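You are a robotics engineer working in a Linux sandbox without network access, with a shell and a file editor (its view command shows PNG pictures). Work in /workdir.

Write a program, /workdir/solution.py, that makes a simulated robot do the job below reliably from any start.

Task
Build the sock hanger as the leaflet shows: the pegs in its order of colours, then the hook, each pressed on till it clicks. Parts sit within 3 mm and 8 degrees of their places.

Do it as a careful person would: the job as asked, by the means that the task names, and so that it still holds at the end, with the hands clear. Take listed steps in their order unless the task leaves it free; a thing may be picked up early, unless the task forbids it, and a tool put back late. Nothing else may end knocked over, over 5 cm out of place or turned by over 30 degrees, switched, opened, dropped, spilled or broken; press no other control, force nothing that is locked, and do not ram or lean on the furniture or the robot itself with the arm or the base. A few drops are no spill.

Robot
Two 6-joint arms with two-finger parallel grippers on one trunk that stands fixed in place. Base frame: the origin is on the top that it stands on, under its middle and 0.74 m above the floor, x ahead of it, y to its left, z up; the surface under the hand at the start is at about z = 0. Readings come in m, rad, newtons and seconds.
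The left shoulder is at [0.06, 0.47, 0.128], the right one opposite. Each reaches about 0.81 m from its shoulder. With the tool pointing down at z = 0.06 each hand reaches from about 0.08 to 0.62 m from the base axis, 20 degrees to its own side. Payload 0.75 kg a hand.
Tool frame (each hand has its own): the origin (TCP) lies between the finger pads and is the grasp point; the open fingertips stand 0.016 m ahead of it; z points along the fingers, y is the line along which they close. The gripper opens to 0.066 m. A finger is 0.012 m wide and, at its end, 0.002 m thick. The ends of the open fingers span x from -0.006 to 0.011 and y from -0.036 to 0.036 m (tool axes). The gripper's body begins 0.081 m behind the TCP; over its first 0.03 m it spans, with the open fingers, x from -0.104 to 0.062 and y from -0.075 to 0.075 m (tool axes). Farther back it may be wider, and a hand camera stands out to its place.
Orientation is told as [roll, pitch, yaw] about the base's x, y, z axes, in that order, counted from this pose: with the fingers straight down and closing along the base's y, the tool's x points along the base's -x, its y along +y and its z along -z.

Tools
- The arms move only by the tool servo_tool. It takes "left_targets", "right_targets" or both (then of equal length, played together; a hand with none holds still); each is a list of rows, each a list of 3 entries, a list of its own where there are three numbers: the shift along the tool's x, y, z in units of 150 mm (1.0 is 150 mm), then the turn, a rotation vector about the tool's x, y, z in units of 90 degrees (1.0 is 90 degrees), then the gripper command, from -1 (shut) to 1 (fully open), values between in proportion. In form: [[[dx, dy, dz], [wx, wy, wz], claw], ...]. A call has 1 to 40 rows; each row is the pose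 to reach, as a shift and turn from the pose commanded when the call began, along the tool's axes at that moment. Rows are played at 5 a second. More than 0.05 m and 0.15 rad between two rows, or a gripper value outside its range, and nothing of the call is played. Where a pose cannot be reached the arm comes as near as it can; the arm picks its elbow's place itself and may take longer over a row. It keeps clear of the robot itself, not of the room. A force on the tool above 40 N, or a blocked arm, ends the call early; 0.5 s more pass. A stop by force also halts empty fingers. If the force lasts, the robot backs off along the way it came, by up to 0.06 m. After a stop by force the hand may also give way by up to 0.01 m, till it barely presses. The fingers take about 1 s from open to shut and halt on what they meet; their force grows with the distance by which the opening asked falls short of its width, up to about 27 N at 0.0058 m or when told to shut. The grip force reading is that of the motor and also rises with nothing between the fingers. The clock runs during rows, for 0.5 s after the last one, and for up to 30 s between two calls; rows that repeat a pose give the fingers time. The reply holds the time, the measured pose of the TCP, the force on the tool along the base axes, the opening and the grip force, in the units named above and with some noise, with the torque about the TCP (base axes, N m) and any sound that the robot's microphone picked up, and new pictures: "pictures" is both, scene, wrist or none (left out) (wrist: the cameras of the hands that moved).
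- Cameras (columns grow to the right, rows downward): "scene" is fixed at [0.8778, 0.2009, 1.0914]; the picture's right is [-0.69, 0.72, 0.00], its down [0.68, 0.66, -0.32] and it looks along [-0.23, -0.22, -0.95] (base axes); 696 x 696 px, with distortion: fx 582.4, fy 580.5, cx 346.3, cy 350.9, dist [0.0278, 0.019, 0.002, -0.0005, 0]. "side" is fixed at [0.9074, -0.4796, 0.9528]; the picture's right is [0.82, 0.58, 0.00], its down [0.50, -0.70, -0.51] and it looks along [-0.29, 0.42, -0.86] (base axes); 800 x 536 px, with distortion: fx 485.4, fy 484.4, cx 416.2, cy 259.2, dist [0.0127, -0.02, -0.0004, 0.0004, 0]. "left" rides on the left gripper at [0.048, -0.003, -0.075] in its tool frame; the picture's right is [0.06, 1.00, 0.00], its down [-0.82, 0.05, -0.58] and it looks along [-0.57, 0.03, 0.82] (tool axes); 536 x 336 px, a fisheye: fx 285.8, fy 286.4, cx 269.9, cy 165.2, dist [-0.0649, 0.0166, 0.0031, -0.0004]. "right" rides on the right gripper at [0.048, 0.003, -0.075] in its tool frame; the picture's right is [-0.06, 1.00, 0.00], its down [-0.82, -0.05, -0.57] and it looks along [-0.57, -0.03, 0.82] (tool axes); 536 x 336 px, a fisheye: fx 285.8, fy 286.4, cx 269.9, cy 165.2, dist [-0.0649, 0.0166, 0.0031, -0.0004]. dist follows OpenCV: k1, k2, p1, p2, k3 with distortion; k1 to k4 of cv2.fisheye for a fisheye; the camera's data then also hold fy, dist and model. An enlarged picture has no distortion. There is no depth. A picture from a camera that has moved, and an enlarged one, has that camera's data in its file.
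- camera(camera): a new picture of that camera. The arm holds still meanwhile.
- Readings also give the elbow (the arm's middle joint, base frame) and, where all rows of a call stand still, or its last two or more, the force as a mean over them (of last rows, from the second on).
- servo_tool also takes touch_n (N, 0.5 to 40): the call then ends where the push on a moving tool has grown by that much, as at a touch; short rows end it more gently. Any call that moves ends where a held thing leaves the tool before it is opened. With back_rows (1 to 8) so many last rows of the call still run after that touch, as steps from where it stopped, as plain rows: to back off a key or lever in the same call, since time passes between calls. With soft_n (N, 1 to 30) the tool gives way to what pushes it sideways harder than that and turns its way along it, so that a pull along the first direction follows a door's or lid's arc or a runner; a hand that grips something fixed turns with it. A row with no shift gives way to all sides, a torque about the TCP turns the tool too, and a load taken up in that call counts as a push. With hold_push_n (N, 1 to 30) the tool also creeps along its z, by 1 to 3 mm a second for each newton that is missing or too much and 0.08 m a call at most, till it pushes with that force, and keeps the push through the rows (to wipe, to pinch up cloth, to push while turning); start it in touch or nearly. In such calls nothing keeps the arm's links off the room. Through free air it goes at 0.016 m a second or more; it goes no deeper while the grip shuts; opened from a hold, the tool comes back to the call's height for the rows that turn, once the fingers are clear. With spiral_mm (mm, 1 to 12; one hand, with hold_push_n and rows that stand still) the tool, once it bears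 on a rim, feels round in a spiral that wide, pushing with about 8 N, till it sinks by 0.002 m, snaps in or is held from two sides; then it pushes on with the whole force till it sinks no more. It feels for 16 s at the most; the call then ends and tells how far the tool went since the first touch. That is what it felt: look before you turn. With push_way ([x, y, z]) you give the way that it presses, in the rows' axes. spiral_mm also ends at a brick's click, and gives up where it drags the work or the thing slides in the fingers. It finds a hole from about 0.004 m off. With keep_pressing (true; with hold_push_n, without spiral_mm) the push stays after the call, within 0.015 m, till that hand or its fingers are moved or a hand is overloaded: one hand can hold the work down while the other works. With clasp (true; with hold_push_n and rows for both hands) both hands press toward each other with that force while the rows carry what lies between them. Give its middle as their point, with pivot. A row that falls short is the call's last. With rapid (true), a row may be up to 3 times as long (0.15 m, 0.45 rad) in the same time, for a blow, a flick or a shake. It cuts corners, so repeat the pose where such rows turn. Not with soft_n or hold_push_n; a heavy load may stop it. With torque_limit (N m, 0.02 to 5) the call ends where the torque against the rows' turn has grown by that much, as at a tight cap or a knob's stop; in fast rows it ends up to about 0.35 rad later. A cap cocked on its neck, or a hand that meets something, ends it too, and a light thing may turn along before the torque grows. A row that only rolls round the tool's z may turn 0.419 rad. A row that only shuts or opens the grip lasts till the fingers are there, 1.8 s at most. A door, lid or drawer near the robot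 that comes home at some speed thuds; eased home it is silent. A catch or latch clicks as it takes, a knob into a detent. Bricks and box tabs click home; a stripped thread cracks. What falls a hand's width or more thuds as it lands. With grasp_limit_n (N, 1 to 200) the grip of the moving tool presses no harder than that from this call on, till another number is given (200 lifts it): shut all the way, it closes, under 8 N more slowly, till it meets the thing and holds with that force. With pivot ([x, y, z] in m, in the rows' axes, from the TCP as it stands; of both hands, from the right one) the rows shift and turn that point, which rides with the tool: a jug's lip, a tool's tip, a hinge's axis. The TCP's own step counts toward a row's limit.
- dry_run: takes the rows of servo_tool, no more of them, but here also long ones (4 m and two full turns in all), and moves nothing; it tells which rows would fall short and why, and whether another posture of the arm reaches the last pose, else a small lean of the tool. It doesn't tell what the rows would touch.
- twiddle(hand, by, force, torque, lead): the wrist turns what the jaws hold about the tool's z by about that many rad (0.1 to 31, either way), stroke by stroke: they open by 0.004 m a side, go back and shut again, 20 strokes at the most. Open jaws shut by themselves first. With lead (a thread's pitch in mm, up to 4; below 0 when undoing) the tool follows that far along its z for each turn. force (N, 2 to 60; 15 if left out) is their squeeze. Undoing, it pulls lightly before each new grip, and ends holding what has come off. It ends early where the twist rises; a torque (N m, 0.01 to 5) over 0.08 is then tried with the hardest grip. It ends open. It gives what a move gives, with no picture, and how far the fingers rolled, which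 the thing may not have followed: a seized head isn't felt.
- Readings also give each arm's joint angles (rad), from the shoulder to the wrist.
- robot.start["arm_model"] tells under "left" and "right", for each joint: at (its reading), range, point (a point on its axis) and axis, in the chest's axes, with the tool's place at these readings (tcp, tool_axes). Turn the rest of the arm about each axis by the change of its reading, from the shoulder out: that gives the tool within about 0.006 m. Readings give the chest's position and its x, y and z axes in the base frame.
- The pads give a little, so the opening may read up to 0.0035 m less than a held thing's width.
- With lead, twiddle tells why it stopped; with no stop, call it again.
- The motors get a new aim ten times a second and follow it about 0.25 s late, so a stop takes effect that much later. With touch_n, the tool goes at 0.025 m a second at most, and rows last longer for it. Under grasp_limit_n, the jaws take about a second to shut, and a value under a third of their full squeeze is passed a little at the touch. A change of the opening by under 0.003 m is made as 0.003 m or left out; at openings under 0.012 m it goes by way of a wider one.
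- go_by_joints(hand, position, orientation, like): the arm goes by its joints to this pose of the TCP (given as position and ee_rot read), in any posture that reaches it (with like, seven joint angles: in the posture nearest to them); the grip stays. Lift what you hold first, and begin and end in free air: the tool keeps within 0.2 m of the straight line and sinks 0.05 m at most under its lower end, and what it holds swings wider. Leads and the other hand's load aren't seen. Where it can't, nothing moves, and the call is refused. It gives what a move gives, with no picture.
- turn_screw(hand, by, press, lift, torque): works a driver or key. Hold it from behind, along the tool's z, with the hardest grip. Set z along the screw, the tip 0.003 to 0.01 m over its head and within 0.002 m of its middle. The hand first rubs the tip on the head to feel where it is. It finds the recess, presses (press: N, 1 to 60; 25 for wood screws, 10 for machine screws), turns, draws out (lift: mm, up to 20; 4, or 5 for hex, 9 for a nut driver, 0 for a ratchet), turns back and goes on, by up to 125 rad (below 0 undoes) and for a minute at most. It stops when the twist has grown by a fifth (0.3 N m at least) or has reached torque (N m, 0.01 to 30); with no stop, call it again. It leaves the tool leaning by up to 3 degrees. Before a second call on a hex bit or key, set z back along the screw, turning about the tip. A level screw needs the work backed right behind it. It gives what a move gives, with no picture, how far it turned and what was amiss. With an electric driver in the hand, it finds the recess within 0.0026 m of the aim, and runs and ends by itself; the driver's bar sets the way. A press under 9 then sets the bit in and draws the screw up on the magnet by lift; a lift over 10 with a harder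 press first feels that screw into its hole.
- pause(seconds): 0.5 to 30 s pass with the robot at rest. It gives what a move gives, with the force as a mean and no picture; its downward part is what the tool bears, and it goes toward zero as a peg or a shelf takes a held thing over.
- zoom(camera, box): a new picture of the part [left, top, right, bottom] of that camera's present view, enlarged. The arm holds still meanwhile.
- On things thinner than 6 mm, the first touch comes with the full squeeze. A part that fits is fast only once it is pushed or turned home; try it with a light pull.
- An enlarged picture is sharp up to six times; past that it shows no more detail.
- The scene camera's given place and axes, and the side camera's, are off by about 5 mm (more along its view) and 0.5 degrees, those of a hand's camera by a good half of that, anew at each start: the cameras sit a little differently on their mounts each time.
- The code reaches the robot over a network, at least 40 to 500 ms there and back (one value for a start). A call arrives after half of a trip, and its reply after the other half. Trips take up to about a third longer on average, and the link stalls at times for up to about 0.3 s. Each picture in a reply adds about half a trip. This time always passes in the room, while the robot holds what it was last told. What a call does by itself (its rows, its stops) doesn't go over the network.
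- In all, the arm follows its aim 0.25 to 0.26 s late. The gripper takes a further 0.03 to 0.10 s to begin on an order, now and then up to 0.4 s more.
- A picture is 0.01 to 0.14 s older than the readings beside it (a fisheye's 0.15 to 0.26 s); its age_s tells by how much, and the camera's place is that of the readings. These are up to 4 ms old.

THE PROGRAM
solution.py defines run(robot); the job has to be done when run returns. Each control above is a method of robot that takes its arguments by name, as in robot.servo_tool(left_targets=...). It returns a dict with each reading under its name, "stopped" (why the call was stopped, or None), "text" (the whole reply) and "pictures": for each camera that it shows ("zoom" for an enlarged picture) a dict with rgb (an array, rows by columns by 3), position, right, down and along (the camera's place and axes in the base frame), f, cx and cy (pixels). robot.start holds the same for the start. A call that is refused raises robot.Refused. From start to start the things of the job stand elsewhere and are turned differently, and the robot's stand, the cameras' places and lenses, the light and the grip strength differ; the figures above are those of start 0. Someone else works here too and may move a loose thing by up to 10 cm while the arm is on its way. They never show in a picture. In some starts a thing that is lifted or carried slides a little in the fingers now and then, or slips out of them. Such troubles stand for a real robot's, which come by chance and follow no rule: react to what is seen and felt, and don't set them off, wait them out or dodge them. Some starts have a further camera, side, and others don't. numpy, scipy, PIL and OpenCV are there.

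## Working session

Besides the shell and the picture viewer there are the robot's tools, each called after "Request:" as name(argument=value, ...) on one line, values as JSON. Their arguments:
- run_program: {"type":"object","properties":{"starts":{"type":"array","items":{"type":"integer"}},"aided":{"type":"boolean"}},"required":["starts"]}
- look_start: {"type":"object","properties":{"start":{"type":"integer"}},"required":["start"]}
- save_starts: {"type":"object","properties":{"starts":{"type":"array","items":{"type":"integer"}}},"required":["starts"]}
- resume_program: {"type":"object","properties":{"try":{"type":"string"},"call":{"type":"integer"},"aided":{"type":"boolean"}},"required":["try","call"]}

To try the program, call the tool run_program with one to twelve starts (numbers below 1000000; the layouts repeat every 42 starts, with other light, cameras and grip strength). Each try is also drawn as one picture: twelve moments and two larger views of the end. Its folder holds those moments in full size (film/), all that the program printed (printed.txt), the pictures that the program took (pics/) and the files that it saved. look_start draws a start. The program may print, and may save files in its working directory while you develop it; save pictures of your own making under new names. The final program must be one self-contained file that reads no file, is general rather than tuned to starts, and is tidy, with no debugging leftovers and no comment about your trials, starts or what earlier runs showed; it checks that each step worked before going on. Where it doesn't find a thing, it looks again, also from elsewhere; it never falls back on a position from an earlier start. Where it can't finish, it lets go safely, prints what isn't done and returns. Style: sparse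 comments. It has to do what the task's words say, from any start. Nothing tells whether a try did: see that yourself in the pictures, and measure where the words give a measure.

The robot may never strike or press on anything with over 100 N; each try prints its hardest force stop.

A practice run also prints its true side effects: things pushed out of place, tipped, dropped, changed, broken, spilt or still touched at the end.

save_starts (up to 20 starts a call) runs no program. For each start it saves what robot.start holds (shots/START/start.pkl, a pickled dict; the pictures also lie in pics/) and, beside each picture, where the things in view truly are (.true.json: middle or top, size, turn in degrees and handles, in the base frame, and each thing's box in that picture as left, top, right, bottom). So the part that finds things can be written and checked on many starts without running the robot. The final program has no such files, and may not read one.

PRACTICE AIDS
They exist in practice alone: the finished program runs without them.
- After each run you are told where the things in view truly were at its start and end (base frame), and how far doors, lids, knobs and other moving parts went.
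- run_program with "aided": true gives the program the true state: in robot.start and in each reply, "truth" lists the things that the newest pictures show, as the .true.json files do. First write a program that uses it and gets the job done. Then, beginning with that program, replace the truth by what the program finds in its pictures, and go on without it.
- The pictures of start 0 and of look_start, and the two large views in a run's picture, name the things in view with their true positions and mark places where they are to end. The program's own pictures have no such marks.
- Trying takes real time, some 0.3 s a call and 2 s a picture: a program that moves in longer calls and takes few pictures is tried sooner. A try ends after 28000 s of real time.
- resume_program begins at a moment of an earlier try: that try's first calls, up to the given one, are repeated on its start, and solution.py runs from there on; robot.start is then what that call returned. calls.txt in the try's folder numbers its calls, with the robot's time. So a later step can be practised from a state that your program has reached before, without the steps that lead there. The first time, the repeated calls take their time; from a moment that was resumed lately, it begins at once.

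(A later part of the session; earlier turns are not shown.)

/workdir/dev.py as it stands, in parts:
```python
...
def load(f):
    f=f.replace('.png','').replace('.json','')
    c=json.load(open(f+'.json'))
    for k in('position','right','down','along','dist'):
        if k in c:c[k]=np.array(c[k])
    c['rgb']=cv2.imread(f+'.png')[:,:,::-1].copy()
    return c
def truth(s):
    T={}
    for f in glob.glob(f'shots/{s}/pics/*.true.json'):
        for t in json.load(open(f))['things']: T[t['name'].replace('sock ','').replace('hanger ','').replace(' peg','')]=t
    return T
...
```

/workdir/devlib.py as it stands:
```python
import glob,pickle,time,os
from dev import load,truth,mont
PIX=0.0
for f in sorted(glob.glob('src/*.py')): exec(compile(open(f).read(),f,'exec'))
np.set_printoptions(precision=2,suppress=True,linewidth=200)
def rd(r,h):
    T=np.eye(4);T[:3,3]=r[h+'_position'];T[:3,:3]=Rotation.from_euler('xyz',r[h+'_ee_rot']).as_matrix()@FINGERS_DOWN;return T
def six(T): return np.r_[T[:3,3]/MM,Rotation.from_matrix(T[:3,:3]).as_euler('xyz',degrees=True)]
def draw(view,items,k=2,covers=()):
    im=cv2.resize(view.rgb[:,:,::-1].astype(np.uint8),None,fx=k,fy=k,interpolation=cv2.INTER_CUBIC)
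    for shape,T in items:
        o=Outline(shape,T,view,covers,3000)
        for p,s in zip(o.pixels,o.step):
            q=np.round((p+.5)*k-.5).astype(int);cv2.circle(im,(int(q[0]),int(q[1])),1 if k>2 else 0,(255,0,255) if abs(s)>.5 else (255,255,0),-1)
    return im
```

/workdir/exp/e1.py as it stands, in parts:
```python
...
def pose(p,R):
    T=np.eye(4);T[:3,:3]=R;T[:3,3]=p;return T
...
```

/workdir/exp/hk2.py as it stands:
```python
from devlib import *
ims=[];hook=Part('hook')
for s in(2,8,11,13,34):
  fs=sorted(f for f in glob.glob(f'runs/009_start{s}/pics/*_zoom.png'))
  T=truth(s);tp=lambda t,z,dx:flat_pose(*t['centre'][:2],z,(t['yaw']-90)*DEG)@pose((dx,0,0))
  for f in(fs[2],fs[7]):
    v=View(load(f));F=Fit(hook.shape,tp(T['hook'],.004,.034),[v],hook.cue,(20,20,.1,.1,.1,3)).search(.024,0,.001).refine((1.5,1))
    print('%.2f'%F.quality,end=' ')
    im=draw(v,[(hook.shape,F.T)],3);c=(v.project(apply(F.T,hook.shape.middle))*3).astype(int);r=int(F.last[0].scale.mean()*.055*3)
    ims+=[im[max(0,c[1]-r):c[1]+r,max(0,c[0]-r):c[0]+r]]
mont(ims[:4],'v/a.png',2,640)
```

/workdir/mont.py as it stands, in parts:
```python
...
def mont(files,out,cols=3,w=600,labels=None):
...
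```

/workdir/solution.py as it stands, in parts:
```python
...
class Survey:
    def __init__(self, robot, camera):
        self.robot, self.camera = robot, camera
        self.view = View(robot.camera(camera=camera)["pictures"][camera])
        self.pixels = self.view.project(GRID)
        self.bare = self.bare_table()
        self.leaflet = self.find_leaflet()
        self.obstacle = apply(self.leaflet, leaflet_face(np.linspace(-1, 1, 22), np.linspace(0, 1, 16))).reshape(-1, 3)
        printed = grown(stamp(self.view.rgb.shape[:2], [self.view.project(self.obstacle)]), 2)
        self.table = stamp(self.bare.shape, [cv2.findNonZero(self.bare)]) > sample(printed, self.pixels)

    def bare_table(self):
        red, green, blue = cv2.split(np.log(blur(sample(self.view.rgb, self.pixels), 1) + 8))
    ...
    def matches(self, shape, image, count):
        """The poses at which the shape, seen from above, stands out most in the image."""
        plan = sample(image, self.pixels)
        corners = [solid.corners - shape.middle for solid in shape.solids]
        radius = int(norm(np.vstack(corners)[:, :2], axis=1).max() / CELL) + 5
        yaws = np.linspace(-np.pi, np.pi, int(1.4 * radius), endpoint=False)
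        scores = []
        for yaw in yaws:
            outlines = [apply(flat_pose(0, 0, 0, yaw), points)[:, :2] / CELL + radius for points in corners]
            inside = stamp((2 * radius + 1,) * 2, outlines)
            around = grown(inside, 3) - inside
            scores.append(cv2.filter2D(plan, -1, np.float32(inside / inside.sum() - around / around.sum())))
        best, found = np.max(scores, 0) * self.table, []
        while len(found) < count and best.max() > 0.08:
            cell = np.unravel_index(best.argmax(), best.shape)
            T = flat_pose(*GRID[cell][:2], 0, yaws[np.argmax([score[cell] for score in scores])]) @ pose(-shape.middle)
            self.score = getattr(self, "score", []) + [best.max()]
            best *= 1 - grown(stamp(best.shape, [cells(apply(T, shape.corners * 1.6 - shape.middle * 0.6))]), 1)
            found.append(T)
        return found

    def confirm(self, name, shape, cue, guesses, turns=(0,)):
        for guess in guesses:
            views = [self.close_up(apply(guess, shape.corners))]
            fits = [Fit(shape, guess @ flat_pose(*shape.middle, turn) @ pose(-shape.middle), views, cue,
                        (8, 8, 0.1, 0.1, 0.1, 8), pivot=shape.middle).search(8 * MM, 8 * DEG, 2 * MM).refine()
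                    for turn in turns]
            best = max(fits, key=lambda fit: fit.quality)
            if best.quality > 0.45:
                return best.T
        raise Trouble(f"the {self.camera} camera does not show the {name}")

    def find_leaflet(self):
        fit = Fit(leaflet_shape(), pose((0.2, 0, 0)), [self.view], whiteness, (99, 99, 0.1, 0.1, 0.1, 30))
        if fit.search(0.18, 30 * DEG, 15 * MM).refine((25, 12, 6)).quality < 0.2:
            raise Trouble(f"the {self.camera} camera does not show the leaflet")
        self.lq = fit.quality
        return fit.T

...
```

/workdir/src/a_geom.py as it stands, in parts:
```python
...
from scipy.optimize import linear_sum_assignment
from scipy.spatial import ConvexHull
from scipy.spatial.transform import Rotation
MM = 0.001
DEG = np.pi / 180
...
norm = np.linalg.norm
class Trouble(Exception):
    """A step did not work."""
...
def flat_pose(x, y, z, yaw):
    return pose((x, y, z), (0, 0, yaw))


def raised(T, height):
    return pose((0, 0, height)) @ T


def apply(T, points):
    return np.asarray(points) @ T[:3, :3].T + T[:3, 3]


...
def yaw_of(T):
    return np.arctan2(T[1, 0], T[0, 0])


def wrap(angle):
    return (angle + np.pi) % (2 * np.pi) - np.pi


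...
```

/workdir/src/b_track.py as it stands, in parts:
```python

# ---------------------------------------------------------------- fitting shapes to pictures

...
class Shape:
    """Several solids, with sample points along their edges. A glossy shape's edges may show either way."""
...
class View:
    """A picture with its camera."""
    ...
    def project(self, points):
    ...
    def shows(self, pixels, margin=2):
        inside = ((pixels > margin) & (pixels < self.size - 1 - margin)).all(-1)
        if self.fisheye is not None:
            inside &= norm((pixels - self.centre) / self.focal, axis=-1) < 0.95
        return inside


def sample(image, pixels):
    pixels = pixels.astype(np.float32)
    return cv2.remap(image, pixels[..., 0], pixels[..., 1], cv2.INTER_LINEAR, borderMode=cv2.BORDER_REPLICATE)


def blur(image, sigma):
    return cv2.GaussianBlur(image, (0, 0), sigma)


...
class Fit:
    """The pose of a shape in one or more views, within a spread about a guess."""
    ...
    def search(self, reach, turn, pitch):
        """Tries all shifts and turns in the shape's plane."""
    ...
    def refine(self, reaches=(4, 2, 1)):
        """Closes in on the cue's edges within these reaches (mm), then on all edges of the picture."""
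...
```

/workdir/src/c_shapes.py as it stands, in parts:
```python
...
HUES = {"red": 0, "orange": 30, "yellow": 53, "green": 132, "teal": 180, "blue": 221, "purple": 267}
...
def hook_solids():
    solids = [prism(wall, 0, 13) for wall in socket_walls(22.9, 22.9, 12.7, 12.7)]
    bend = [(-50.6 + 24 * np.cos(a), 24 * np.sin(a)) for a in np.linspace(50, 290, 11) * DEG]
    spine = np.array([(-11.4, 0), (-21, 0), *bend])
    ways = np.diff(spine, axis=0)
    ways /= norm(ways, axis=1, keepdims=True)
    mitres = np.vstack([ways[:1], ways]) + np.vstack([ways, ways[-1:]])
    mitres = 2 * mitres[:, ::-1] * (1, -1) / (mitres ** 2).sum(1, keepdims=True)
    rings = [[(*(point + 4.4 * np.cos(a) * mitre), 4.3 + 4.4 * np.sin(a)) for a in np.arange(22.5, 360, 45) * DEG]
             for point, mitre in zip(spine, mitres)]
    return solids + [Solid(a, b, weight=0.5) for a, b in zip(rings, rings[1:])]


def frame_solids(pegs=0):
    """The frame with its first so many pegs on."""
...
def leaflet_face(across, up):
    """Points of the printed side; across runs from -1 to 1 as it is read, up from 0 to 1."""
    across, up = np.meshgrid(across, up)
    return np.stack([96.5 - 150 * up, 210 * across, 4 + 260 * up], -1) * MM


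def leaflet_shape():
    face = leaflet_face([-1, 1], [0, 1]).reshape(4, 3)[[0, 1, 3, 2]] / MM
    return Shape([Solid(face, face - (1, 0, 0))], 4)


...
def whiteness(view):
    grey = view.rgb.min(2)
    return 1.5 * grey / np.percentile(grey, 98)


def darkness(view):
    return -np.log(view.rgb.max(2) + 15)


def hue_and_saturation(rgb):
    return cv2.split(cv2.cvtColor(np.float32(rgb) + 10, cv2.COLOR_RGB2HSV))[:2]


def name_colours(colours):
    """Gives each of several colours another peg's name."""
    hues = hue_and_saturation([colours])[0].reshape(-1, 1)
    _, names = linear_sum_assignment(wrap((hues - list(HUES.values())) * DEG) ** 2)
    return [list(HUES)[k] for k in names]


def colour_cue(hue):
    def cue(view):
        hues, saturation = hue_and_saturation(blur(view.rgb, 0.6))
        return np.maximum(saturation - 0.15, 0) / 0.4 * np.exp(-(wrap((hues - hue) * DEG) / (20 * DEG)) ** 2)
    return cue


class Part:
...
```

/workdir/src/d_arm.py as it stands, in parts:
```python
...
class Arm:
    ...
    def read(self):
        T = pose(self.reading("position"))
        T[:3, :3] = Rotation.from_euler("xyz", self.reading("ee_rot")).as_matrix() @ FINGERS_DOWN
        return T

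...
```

```bash
cd /workdir && sed -i 's/-50.6 + 24/-50.2 + 24/; s/(-21, 0)/(-20.3, 0)/; s/4.4 \* np.cos(a) \* mitre), 4.3 + 4.4/4.3 * np.cos(a) * mitre), 4.6 + 4.3/' src/c_shapes.py && ./py exp/hk2.py; cat > src/e_survey.py <<'E'


# ---------------------------------------------------------------- the table, seen by a fixed camera

CELL = 2 * MM
GRID = np.stack(np.meshgrid(np.arange(0.1, 0.8, CELL), np.arange(-0.66, 0.66, CELL), 10 * MM), -1)[:, :, 0]


def cells(points):
    return (points - GRID[0, 0])[..., :2] / CELL


def stamp(size, outlines):
    mask = np.zeros(size, np.uint8)
    for outline in outlines:
        cv2.fillConvexPoly(mask, cv2.convexHull(np.int32(outline * 16)), 1, shift=4)
    return mask


def grown(mask, radius):
    return cv2.dilate(mask, cv2.getStructuringElement(cv2.MORPH_ELLIPSE, (2 * radius + 1,) * 2))


class Survey:
    def __init__(self, robot, camera):
        self.robot, self.camera = robot, camera
        self.view = self.close_up(np.array([(x, y, z) for x, z in ((0, 0.3), (0.75, 0)) for y in (-0.6, 0.6)]))
        self.pixels = self.view.project(GRID)
        self.bare = self.bare_table()
        self.leaflet, self.page = self.find_leaflet()
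        face = leaflet_face(np.linspace(-1, 1, 22), np.linspace(0, 1, 16))
        self.obstacle = apply(self.leaflet, face.reshape(-1, 3))
        printed = grown(stamp(self.view.rgb.shape[:2], [self.view.project(self.obstacle)]), 2)
        self.table = stamp(self.bare.shape, [cv2.findNonZero(self.bare)]) > sample(printed, self.pixels)

    def close_up(self, points):
        whole = View(self.robot.start["pictures"][self.camera])
        pixels = whole.project(points)
        middle = np.clip((pixels.min(0) + pixels.max(0)) / 2, 0, whole.size)
        half = np.maximum(np.ptp(pixels, axis=0) / 2 + 14, 48)
        box = np.clip([middle - half, middle + half], 0, whole.size).astype(int)
        return View(self.robot.zoom(camera=self.camera, box=box.ravel().tolist())["pictures"]["zoom"])

    def bare_table(self):
        red, green, blue = cv2.split(np.log(blur(sample(self.view.rgb, self.pixels), 1) + 8))
        tint = np.dstack([(green - (red + blue) / 2) / 0.05, (red - blue) / 0.16, green / 0.9])
        shown = self.view.shows(self.pixels)
        usual = np.median(tint[shown & (norm(GRID - (0.48, 0, 0), axis=2) < 0.2)], 0)
        alike = np.uint8(shown & (norm(tint - usual, axis=2) < 1.1))
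        _, labels, stats, _ = cv2.connectedComponentsWithStats(cv2.medianBlur(alike, 5))
        return np.uint8(labels == 1 + stats[1:, cv2.CC_STAT_AREA].argmax())

    def room(self, *ignored):
        """How far each cell is from the nearest thing outside the ignored outlines."""
        free = self.bare | grown(stamp(self.bare.shape, map(cells, ignored)), 4)
        return cv2.distanceTransform(cv2.medianBlur(free, 7), cv2.DIST_L2, 5) * CELL

    def matches(self, shape, image, count):
        """The poses at which the shape, seen from above, stands out most in the image."""
        plan = sample(image, self.pixels)
        corners = [solid.corners - shape.middle for solid in shape.solids]
        radius = int(norm(np.vstack(corners)[:, :2], axis=1).max() / CELL) + 6
        yaws = np.linspace(-np.pi, np.pi, int(1.3 * radius), endpoint=False)
        scores = []
        for yaw in yaws:
            outlines = [apply(flat_pose(0, 0, 0, yaw), points)[:, :2] / CELL + radius for points in corners]
            inside = stamp((2 * radius + 1,) * 2, outlines)
            around = grown(inside, 4) - grown(inside, 1)
            scores.append(cv2.filter2D(plan, -1, np.float32(inside / inside.sum() - around / around.sum())))
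        best, found = np.max(scores, 0) * self.table, []
        for _ in range(count):
            cell = np.unravel_index(best.argmax(), best.shape)
            middle = flat_pose(*GRID[cell][:2], 0, yaws[np.argmax([score[cell] for score in scores])])
            found.append(middle @ pose(-shape.middle))
            self.score = getattr(self, "score", []) + [best.max()]
            best *= 1 - grown(stamp(best.shape, [cells(apply(middle, 1.4 * np.vstack(corners)))]), 1)
        return found

    def confirm(self, name, shape, cue, guesses, turns=(0,)):
        for guess in guesses:
            views = [self.close_up(apply(guess, shape.corners))]
            fits = [Fit(shape, guess @ flat_pose(*shape.middle, turn) @ pose(-shape.middle), views, cue,
                        (8, 8, 0.1, 0.1, 0.1, 8), pivot=shape.middle).search(8 * MM, 8 * DEG, MM).refine((2, 1))
                    for turn in turns]
            best = max(fits, key=lambda fit: fit.quality)
            self.qs = [fit.quality for fit in fits]
            if best.quality > 0.4:
                return best.T
        raise Trouble(f"the {self.camera} camera does not show the {name}")

    def find_leaflet(self):
        shape, spread = leaflet_shape(), (99, 99, 0.1, 0.1, 0.1, 30)
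        rough = Fit(shape, pose((0.2, 0, 0)), [self.view], whiteness, spread).search(0.18, 30 * DEG, 15 * MM)
        page = self.close_up(apply(rough.T, shape.corners))
        fit = Fit(shape, rough.T, [page], whiteness, spread).refine((20, 12, 6, 3))
        self.lq = fit.quality
        if fit.quality < 0.3:
            raise Trouble(f"the {self.camera} camera does not show the leaflet")
        return fit.T, page

    def read_order(self):
        """The pegs' colours from left to right in the leaflet's last picture."""
        panel = apply(self.leaflet, leaflet_face(np.linspace(0.24, 0.99, 320), np.linspace(0.02, 0.25, 140)))
        page = self.close_up(panel.reshape(-1, 3))
        rgb = blur(sample(page.rgb, page.project(panel)), 1.5)
        rgb *= 220 / np.median(rgb, (0, 1))
        vivid = np.uint8(hue_and_saturation(rgb)[1] > 0.3)
        _, labels, stats, middles = cv2.connectedComponentsWithStats(grown(vivid, 3))
        pegs = [k for k in np.argsort(middles[:, 0]) if k and stats[k, cv2.CC_STAT_AREA] > 300][-len(HUES):]
        self.dbg = rgb, vivid, [hue_and_saturation([[rgb[(labels == k) & (vivid > 0)].mean(0)]])[0].item() for k in pegs]
        if len(pegs) < len(HUES):
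            raise Trouble(f"the {self.camera} camera does not show the order of colours")
        return name_colours([rgb[(labels == k) & (vivid > 0)].mean(0) for k in pegs])

    def find_frame(self, shape):
        return self.confirm("frame", shape, whiteness, self.matches(shape, whiteness(self.view), 2))

    def find_part(self, part):
        if part.is_hook:
            return self.confirm(part.name, part.shape, part.cue, self.matches(part.shape, darkness(self.view), 6))
        found = self.matches(part.shape, hue_and_saturation(self.view.rgb + 30)[1], len(HUES))
        spots = self.view.project(np.array([apply(T, [(x, 0, 0.011) for x in np.arange(0.035, 0.055, MM)]) for T in found]))
        self.dbg = hue_and_saturation([np.median(sample(self.view.rgb, spots), 1)])
        names = name_colours(np.median(sample(self.view.rgb, spots), 1))
        return self.confirm(part.name, part.shape, part.cue, [found[names.index(part.colour)]], (0, np.pi))
E
cat > exp/surv.py <<'E'
from devlib import *
import sys
class R:
    def __init__(s,raw,zs):s.start={'pictures':{'c':raw}};s.zs=zs
    def zoom(s,camera,box):return {'pictures':{'zoom':s.zs[s.q.pop(0) if len(s.q)>1 else s.q[0]]}}
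FS=Shape(frame_solids());ims=[]
for s in(2,8,11,13,34):
  fs=sorted(glob.glob(f'runs/009_start{s}/pics/*.png'))[4:]
  T=truth(s);tp=lambda t,z,dx:flat_pose(*t['centre'][:2],z,(t['yaw']-90)*DEG)@pose((dx,0,0))
  e=lambda A,B:'(%3.0f %3.0f %4.1f)'%(*((A[:3,3]-B[:3,3])[:2]*1e3),wrap(yaw_of(A)-yaw_of(B))/DEG)
  for g in(fs[:6],fs[6:]):
    r=R(load(g[0]),[load(f) for f in g[1:]]);r.q=[4,0];o=str(s)
    try:
        V=Survey(r,'c');o+=' L%s q%.2f'%(e(V.leaflet,tp(T['leaflet'],0,0)),V.lq)
        r.q=[1];o+=' F%s %.2f'%(e(V.find_frame(FS),tp(T['frame'],0,.0335)),V.qs[0])
        V.score=[];r.q=[2];o+=' H%s %.2f %s'%(e(V.find_part(Part('hook')),tp(T['hook'],0,.034)),V.qs[0],np.array(V.score[:2]))
        V.score=[];r.q=[3];o+=' Y%s %s'%(e(V.find_part(Part('yellow')),tp(T['yellow'],0,-.0268)),np.array(V.qs));h=np.sort(V.dbg[0][0]).astype(int)
        V.score=[];V.matches(Part('red').shape,hue_and_saturation(V.view.rgb + 30)[1],8);o+=' %s %s'%(np.array(V.score[6:]),h)
        o+=' %s'%(V.read_order()==list(HUES));o+=str(np.array(V.dbg[2]).astype(int))
    except Trouble as x:o+=str(x)
    print(o)
    if len(getattr(V,'dbg',[]))==3:ims+=[np.vstack([V.dbg[0][...,::-1].clip(0,255),np.dstack([V.dbg[1]*255]*3),np.dstack([cv2.resize(V.bare.T*128+V.table.T*np.uint8(100),(320,170))]*3)]).astype(np.uint8)]
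mont(ims,'v/a.png',5,300)
E
echo; ./py exp/surv.py
```

```text
0.75 0.68 0.50 0.66 0.65 0.61 0.69 0.80 0.64 0.51 
2 L( -5   0 -1.4) q0.39 F( -4  -5 -1.1) 0.75 H(  2  -2 -0.8) 0.65 [0.53 0.32]the c camera does not show the yellow peg
2 L( -4   4  0.8) q0.72 F( -2   7  0.2) 0.83 H( -5   6  0.5) 0.55 [0.74 0.32] Y( -1   5  0.5) [0.9  0.33] [0.16 0.13] [  2  29  57 129 176 219 272]the c camera does not show the order of colours
8 L( 20   0  0.6) q0.78 F( 20   1  0.2) 0.72 H( 17   1  0.6) 0.57 [0.45 0.38] Y( 21   0  0.3) [0.8  0.28] [0.19 0.14] [ 30  55 135 183 223 266 358]the c camera does not show the order of colours
8 L( -1   5 -0.2) q0.68 F(  2   2 -0.3) 0.85 H(  1   5 -1.0) 0.44 [0.84 0.37]the c camera does not show the yellow peg
11 L( -2  -2  0.5) q0.90 F( -1  -2 -0.1) 0.83 H( -2  -1  0.2) 0.70 [0.52 0.33] Y( -3  -2  0.2) [0.81 0.26] [0.15 0.12] [ 36  56 137 183 220 266 358]the c camera does not show the order of colours
11 L( 13   9  0.3) q0.81 F( 12   7 -0.2) 0.68 H( 11   6 -0.0) 0.71 [0.63 0.35] Y(  9   6 -0.2) [0.87 0.34] [0.24 0.13] [ 31  57 136 182 219 265 359]the c camera does not show the order of colours
13 L( -3   1 -1.0) q0.38 F( -0   1 -0.2) 0.72 H(  2   4 -0.6) 0.57 [0.54 0.37] Y( -1  -1  0.2) [0.7  0.26] [0.18 0.14] [  0  29  56 133 179 221 265]the c camera does not show the order of colours
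13 L(  2  -7  0.4) q0.54 F(  4  -6  0.3) 0.82 H(  3  -7 -0.2) 0.68 [0.64 0.35] Y(  4 -11  0.5) [0.41 0.78] [0.16 0.15] [  0  29  47 128 179 221 264]the c camera does not show the order of colours
34 L( -4   7 -0.4) q0.58 F( -3   6 -0.0) 0.66 H( -2   8 -0.5) 0.51 [0.54 0.33] Y( -3   4  0.1) [0.73 0.29] [0.21 0.12] [ 29  57 137 182 219 266 358]the c camera does not show the order of colours
34the c camera does not show the leaflet
```

View /workdir/v/a.png

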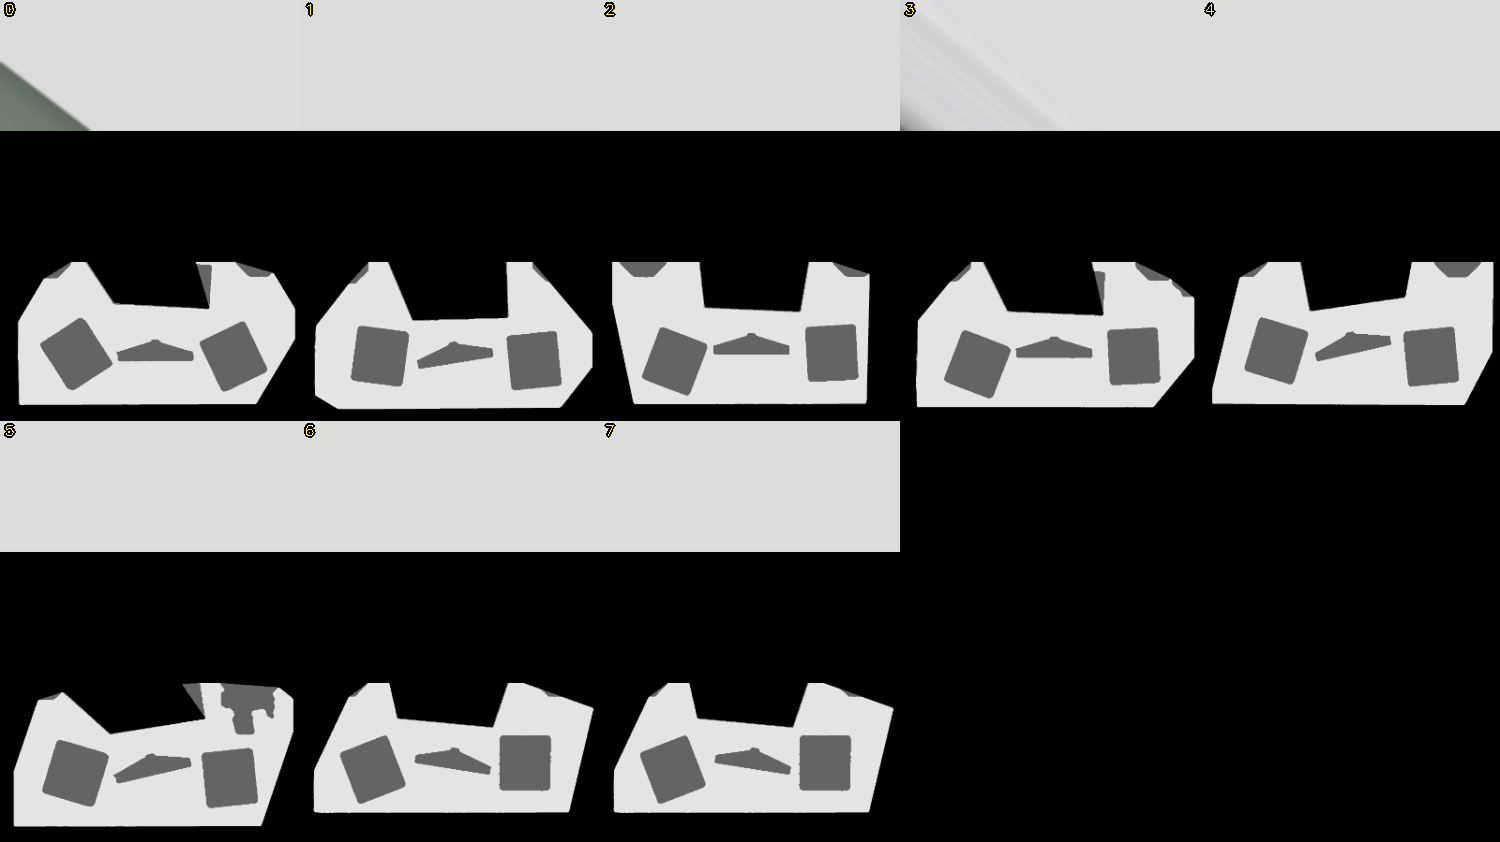

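```bash
cd /workdir && cat > exp/cue.py <<'E'
from devlib import *
ims=[]
for s,n in[(2,'008'),(8,'014'),(11,'008'),(13,'014'),(34,'014')]:
    v=View(load(f'runs/009_start{s}/pics/{n}_zoom'));px=v.project(GRID).transpose(1,0,2)[100:,50:-50]
    g=lambda x:np.dstack([(sample(x,px)*400).clip(0,255)]*3).astype(np.uint8)
    L=np.log(v.rgb+25);L-=L.mean(2,keepdims=True)
    ims+=[sample(v.rgb,px)[...,::-1].astype(np.uint8),g(hue_and_saturation(v.rgb+30)[1]),g(np.ptp(v.rgb,axis=2)/255)]
mont(ims,'v/a.png',3,560)
E
./py exp/cue.py
```

```text
(no output)
```

View /workdir/v/a.png

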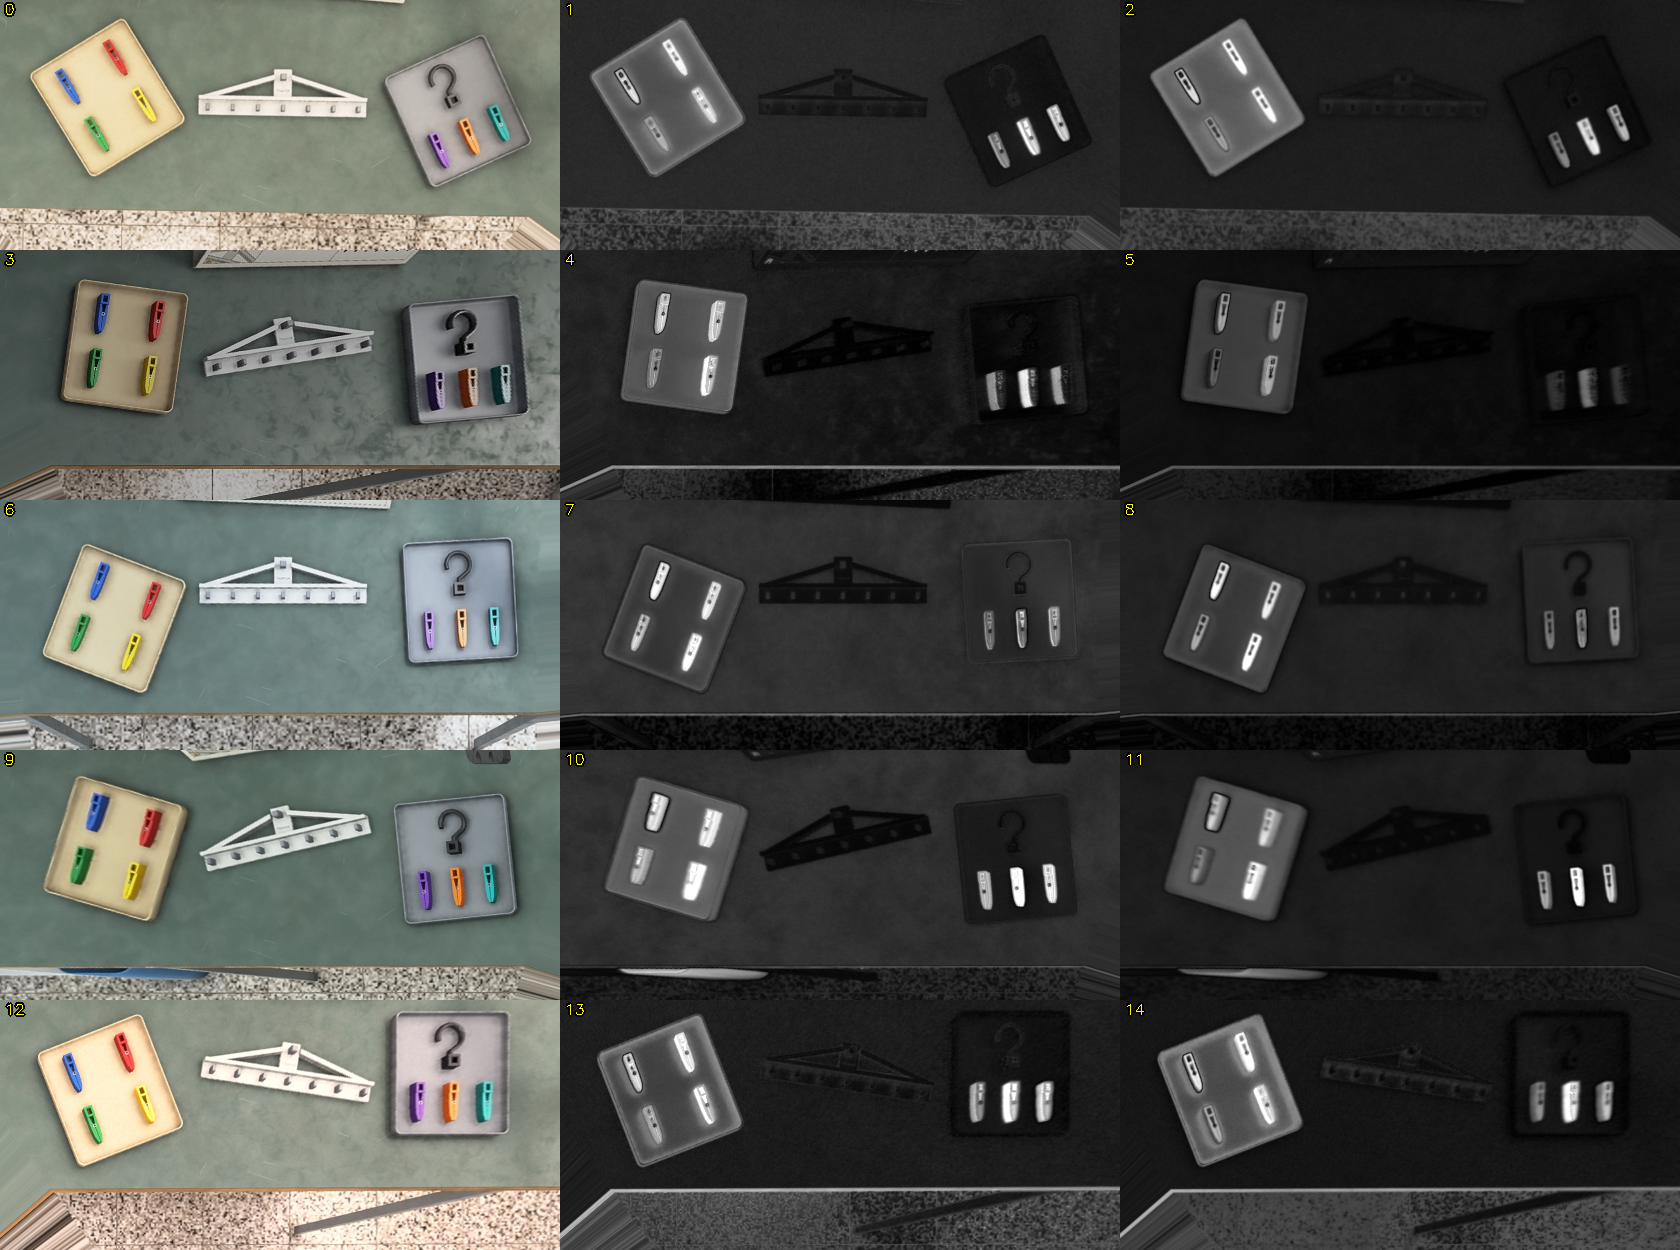

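```bash
cd /workdir && python3 - <<'E'
s=open('src/e_survey.py').read()
a=s.index('    def find_part')
s=s[:a]+'''    def find_part(self, part):
        guesses = self.matches(part.shape, part.cue(self.view), 5)
        if part.is_hook:
            return self.confirm(part.name, part.shape, part.cue, guesses)
        jaws = np.array([(x, y, 11) for x in range(22, 33) for y in (-5, 5)]) * MM
        colours = sample(self.view.rgb, self.view.project(np.array([apply(T, jaws) for T in guesses])))
        hues, saturations = hue_and_saturation([np.median(colours, 1)])
        off = abs(wrap((hues[0] - HUES[part.colour]) * DEG)) + (saturations[0] < 0.2)
        self.dbg = off / DEG
        guesses = [guesses[k] for k in np.argsort(off + np.arange(5) * 3 * DEG) if off[k] < 14 * DEG]
        return self.confirm(part.name, part.shape, part.cue, guesses, (0, np.pi))
'''
s=s.replace('''        self.robot, self.camera = robot, camera
''','''        self.robot, self.camera, self.too_high = robot, camera, 0.0
''').replace('''        self.pixels = self.view.project(GRID)
        self.bare = self.bare_table()
        self.leaflet, self.page = self.find_leaflet()
''','''        self.leaflet = self.find_leaflet()
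        self.too_high = self.leaflet[2, 3]
        self.leaflet, self.view.T = raised(self.leaflet, -self.too_high), raised(self.view.T, -self.too_high)
        self.pixels = self.view.project(GRID)
        self.bare = self.bare_table()
''').replace('''        return View(self.robot.zoom(camera=self.camera, box=box.ravel().tolist())["pictures"]["zoom"])
''','''        view = View(self.robot.zoom(camera=self.camera, box=box.ravel().tolist())["pictures"]["zoom"])
        view.T = raised(view.T, -self.too_high)
        return view
''').replace('(99, 99, 0.1, 0.1, 0.1, 30)','(99, 99, 8, 0.3, 0.3, 30)').replace('''        page = self.close_up(apply(rough.T, shape.corners))
        fit = Fit(shape, rough.T, [page], whiteness, spread).refine((20, 12, 6, 3))
''','''        page = self.close_up(apply(rough.refine((25, 15)).T, shape.corners))
        fit = Fit(shape, rough.T, [page], whiteness, spread).refine((12, 6, 3))
''').replace('return fit.T, page','return fit.T')
open('src/e_survey.py','w').write(s)
s=open('exp/surv.py').read()
s=s.replace(";h=np.sort(V.dbg[0][0]).astype(int)",";o+=str(np.array(V.score[:2]))")
a=s.index("        V.score=[];V.matches");b=s.index("        o+=' %s'%(V.read")
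s=s[:a]+'''        cf=V.confirm;V.confirm=lambda n,sh,c,g,t:g
        o+=' '+','.join('%d/%d'%(norm(apply(G[0],Part(n).shape.middle)[:2]-T[n]['centre'][:2])*1e3,len(G)) if G else '-' for n in HUES for G in[V.find_part(Part(n))]);r.q=[0]
'''+s[b:]
open('exp/surv.py','w').write(s)
E
./py exp/surv.py
```

```text
2 L( -0  -1 -0.6) q0.91 F( -2  -6 -1.0) 0.80 H(  5  -6 -0.9) 0.68 [0.53 0.32] Y( -7  -6 -0.4) [0.73 0.27][0.72 0.52] 9/1,10/1,8/2,9/1,12/1,10/1,12/1 True[ 13  39 128 177 227 228 265]
2 L( -1   7  0.4) q0.85 F( -0  10  0.1) 0.71 H( -3   7  0.5) 0.63 [0.75 0.32] Y(  0   8  0.6) [0.89 0.32][0.68 0.32] 15/1,8/2,14/4,13/1,7/1,14/1,8/1 True[  2  15  41 126 173 225 269]
8 L( 20  -1  0.5) q0.85 F( 19   0  0.2) 0.83 H( 16   1  0.6) 0.64 [0.45 0.39] Y( 20  -1  0.3) [0.82 0.29][0.97 0.35] 21/1,15/1,22/4,25/1,14/1,24/1,17/2 False[ 12  39 133 181 229 227 262]
8 L(  4  -2  0.1) q0.88 F(  4  -2 -0.2) 0.85 H(  3  -2 -1.2) 0.44 [0.85 0.37] Y(  1   1  0.1) [0.87 0.25][0.7  0.26] 6/1,13/3,5/1,3/1,13/1,2/1,13/2 False[ 15  39 129 177 225 225 264]
11 L( -1  -2  0.5) q0.91 F( -1  -2 -0.1) 0.81 H( -2  -1  0.2) 0.69 [0.52 0.33] Y( -2  -2  0.2) [0.81 0.25][1.   0.32] 2/1,5/1,1/3,2/1,3/1,2/1,3/1 False[ 41 135 182 181 225 258 259]
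11 L( 13   9  0.3) q0.84 F( 12   7 -0.2) 0.68 H( 11   6 -0.0) 0.71 [0.63 0.35] Y(  9   6 -0.2) [0.86 0.34][0.93 0.36] 15/1,12/1,14/4,15/1,13/1,16/1,13/1 False[ 12  40 134 179 226 225 259]
13 L(  2   2 -0.5) q0.91 F(  2   1 -0.2) 0.87 H(  4   1 -0.6) 0.76 [0.54 0.38] Y(  1   0  0.1) [0.82 0.26][0.97 0.39] 2/1,6/1,1/4,2/1,1/2,3/1,0/1 True[ 14  41 132 177 178 225 261]
13 L(  6  -1 -0.0) q0.83 F(  6  -1  0.1) 0.84 H(  5  -4 -0.1) 0.80 [0.64 0.35] Y(  5  -5  0.5) [0.86 0.44][0.73 0.39] 8/2,6/2,7/5,10/2,5/2,10/2,6/2 False[ 12  39 132 179 226 225 260]
34 L( -3   6 -0.3) q0.96 F( -4   5 -0.0) 0.86 H( -3   6 -0.3) 0.69 [0.53 0.33] Y( -3   6  0.1) [0.85 0.31][0.74 0.25] 7/1,6/2,7/3,7/1,5/1,7/1,5/1 True[ 13  40 133 181 181 226 261]
34 L(  2  -0 -0.1) q0.88 F(  1  -1  0.3) 0.81 H( -2   5 -0.4) 0.73 [0.7  0.31] Y(  1   2  0.3) [0.76 0.27][0.71 0.25] 4/1,0/4,3/2,2/1,2/5,2/1,3/1the c camera does not show the order of colours
```

```bash
cd /workdir && python3 - <<'E'
s=open('src/e_survey.py').read()
a=s.index('    def read_order');b=s.index('    def find_frame')
s=s[:a]+'''    def read_order(self):
        """The pegs' colours from left to right in the leaflet's view from above."""
        panel = apply(self.leaflet, leaflet_face(np.linspace(0.24, 0.99, 320), np.linspace(0.02, 0.25, 140)))
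        page = self.close_up(panel.reshape(-1, 3))
        rgb = sample(page.rgb, page.project(panel))
        rgb *= 220 / np.percentile(rgb, 70, (0, 1))
        vivid = np.maximum(hue_and_saturation(rgb)[1] - 0.2, 0)
        profile = blur(vivid, 3).sum(0)
        columns = find_peaks(profile, distance=20, prominence=0.1 * profile.max())[0][-len(HUES):]
        if len(columns) < len(HUES):
            raise Trouble(f"the {self.camera} camera does not show the order of colours")
        colours = blur(rgb * vivid[..., None], 3).sum(0)[columns] / profile[columns, None]
        hues = hue_and_saturation(colours[:, None])[0]
        return [list(HUES)[k] for k in linear_sum_assignment(wrap((hues - list(HUES.values())) * DEG) ** 2)[1]]

'''+s[b:]
open('src/e_survey.py','w').write(s)
s=open('src/c_shapes.py').read()
a=s.index('def name_colours');b=s.index('def colour_cue')
open('src/c_shapes.py','w').write(s[:a]+s[b:])
s=open('src/a_geom.py').read()
open('src/a_geom.py','w').write(s.replace('from scipy.spatial import ConvexHull','from scipy.signal import find_peaks\nfrom scipy.spatial import ConvexHull'))
s=open('exp/surv.py').read()
s=s.replace(";o+=str(np.array(V.dbg[2]).astype(int))","").replace("mont(ims,'v/a.png',5,300)","")
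open('exp/surv.py','w').write(s)
E
./py exp/surv.py | awk '{print $1,$NF}' | tr '\n' ' '; python3 - <<'E'
import pickle
S=pickle.load(open('/workdir/shots/10/start.pkl','rb'));print(S.keys());print(S['arm_model']['left']['range'],S['left_joint angles'],S['left_ee_rot'])
import numpy as np
for h in('left','right'):
    P=np.array([[*pickle.load(open(f'/workdir/shots/{s}/start.pkl','rb'))[h+'_position'],*pickle.load(open(f'/workdir/shots/{s}/start.pkl','rb'))[h+'_ee_rot']] for s in range(46)]);k=abs(P[:,1])>.4
    print(h,P[~k].min(0),P[~k].max(0),np.flatnonzero(k),P[k].round(2)[:3])
E
```

```text
2 True 2 True 8 True 8 True 11 True 11 True 13 True 13 True 34 True 34 True dict_keys(['stopped', 'text', 'time_s', 'left_position', 'left_ee_rot', 'left_force', 'left_wrist_torque', 'left_gripper_width', 'left_gripper_force', 'left_joint angles', 'left_elbow', 'right_position', 'right_ee_rot', 'right_force', 'right_wrist_torque', 'right_gripper_width', 'right_gripper_force', 'right_joint angles', 'right_elbow', 'chest position', 'chest axes', 'pictures', 'arm_model'])
[[-3.05433, 3.05433], [-1.81514, 1.22173], [0.0, 0.0], [0.03491, 3.10669], [-3.05433, 3.05433], [-1.8326, 2.19911], [-3.05433, 3.05433]] [0.738, 0.237, 0.0, 1.326, 0.0, 1.599, 0.731] [0.014, 0.016, -0.005]
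left [ 0.2914  0.1013  0.2068  0.014   0.012  -0.009 ] [ 0.3837  0.2018  0.3057  0.019   0.018  -0.003 ] [] []
right [ 0.2634 -0.2563  0.2069 -0.019   0.012  -0.004 ] [ 0.3974 -0.0896  0.2855 -0.01    0.019   0.009 ] [ 4 26 37 42] [[ 0.33 -0.71  0.25  0.02  0.02 -0.  ]
 [ 0.31 -0.73  0.2   0.02  0.02 -0.  ]
 [ 0.33 -0.71  0.2   0.02  0.02 -0.  ]]
```

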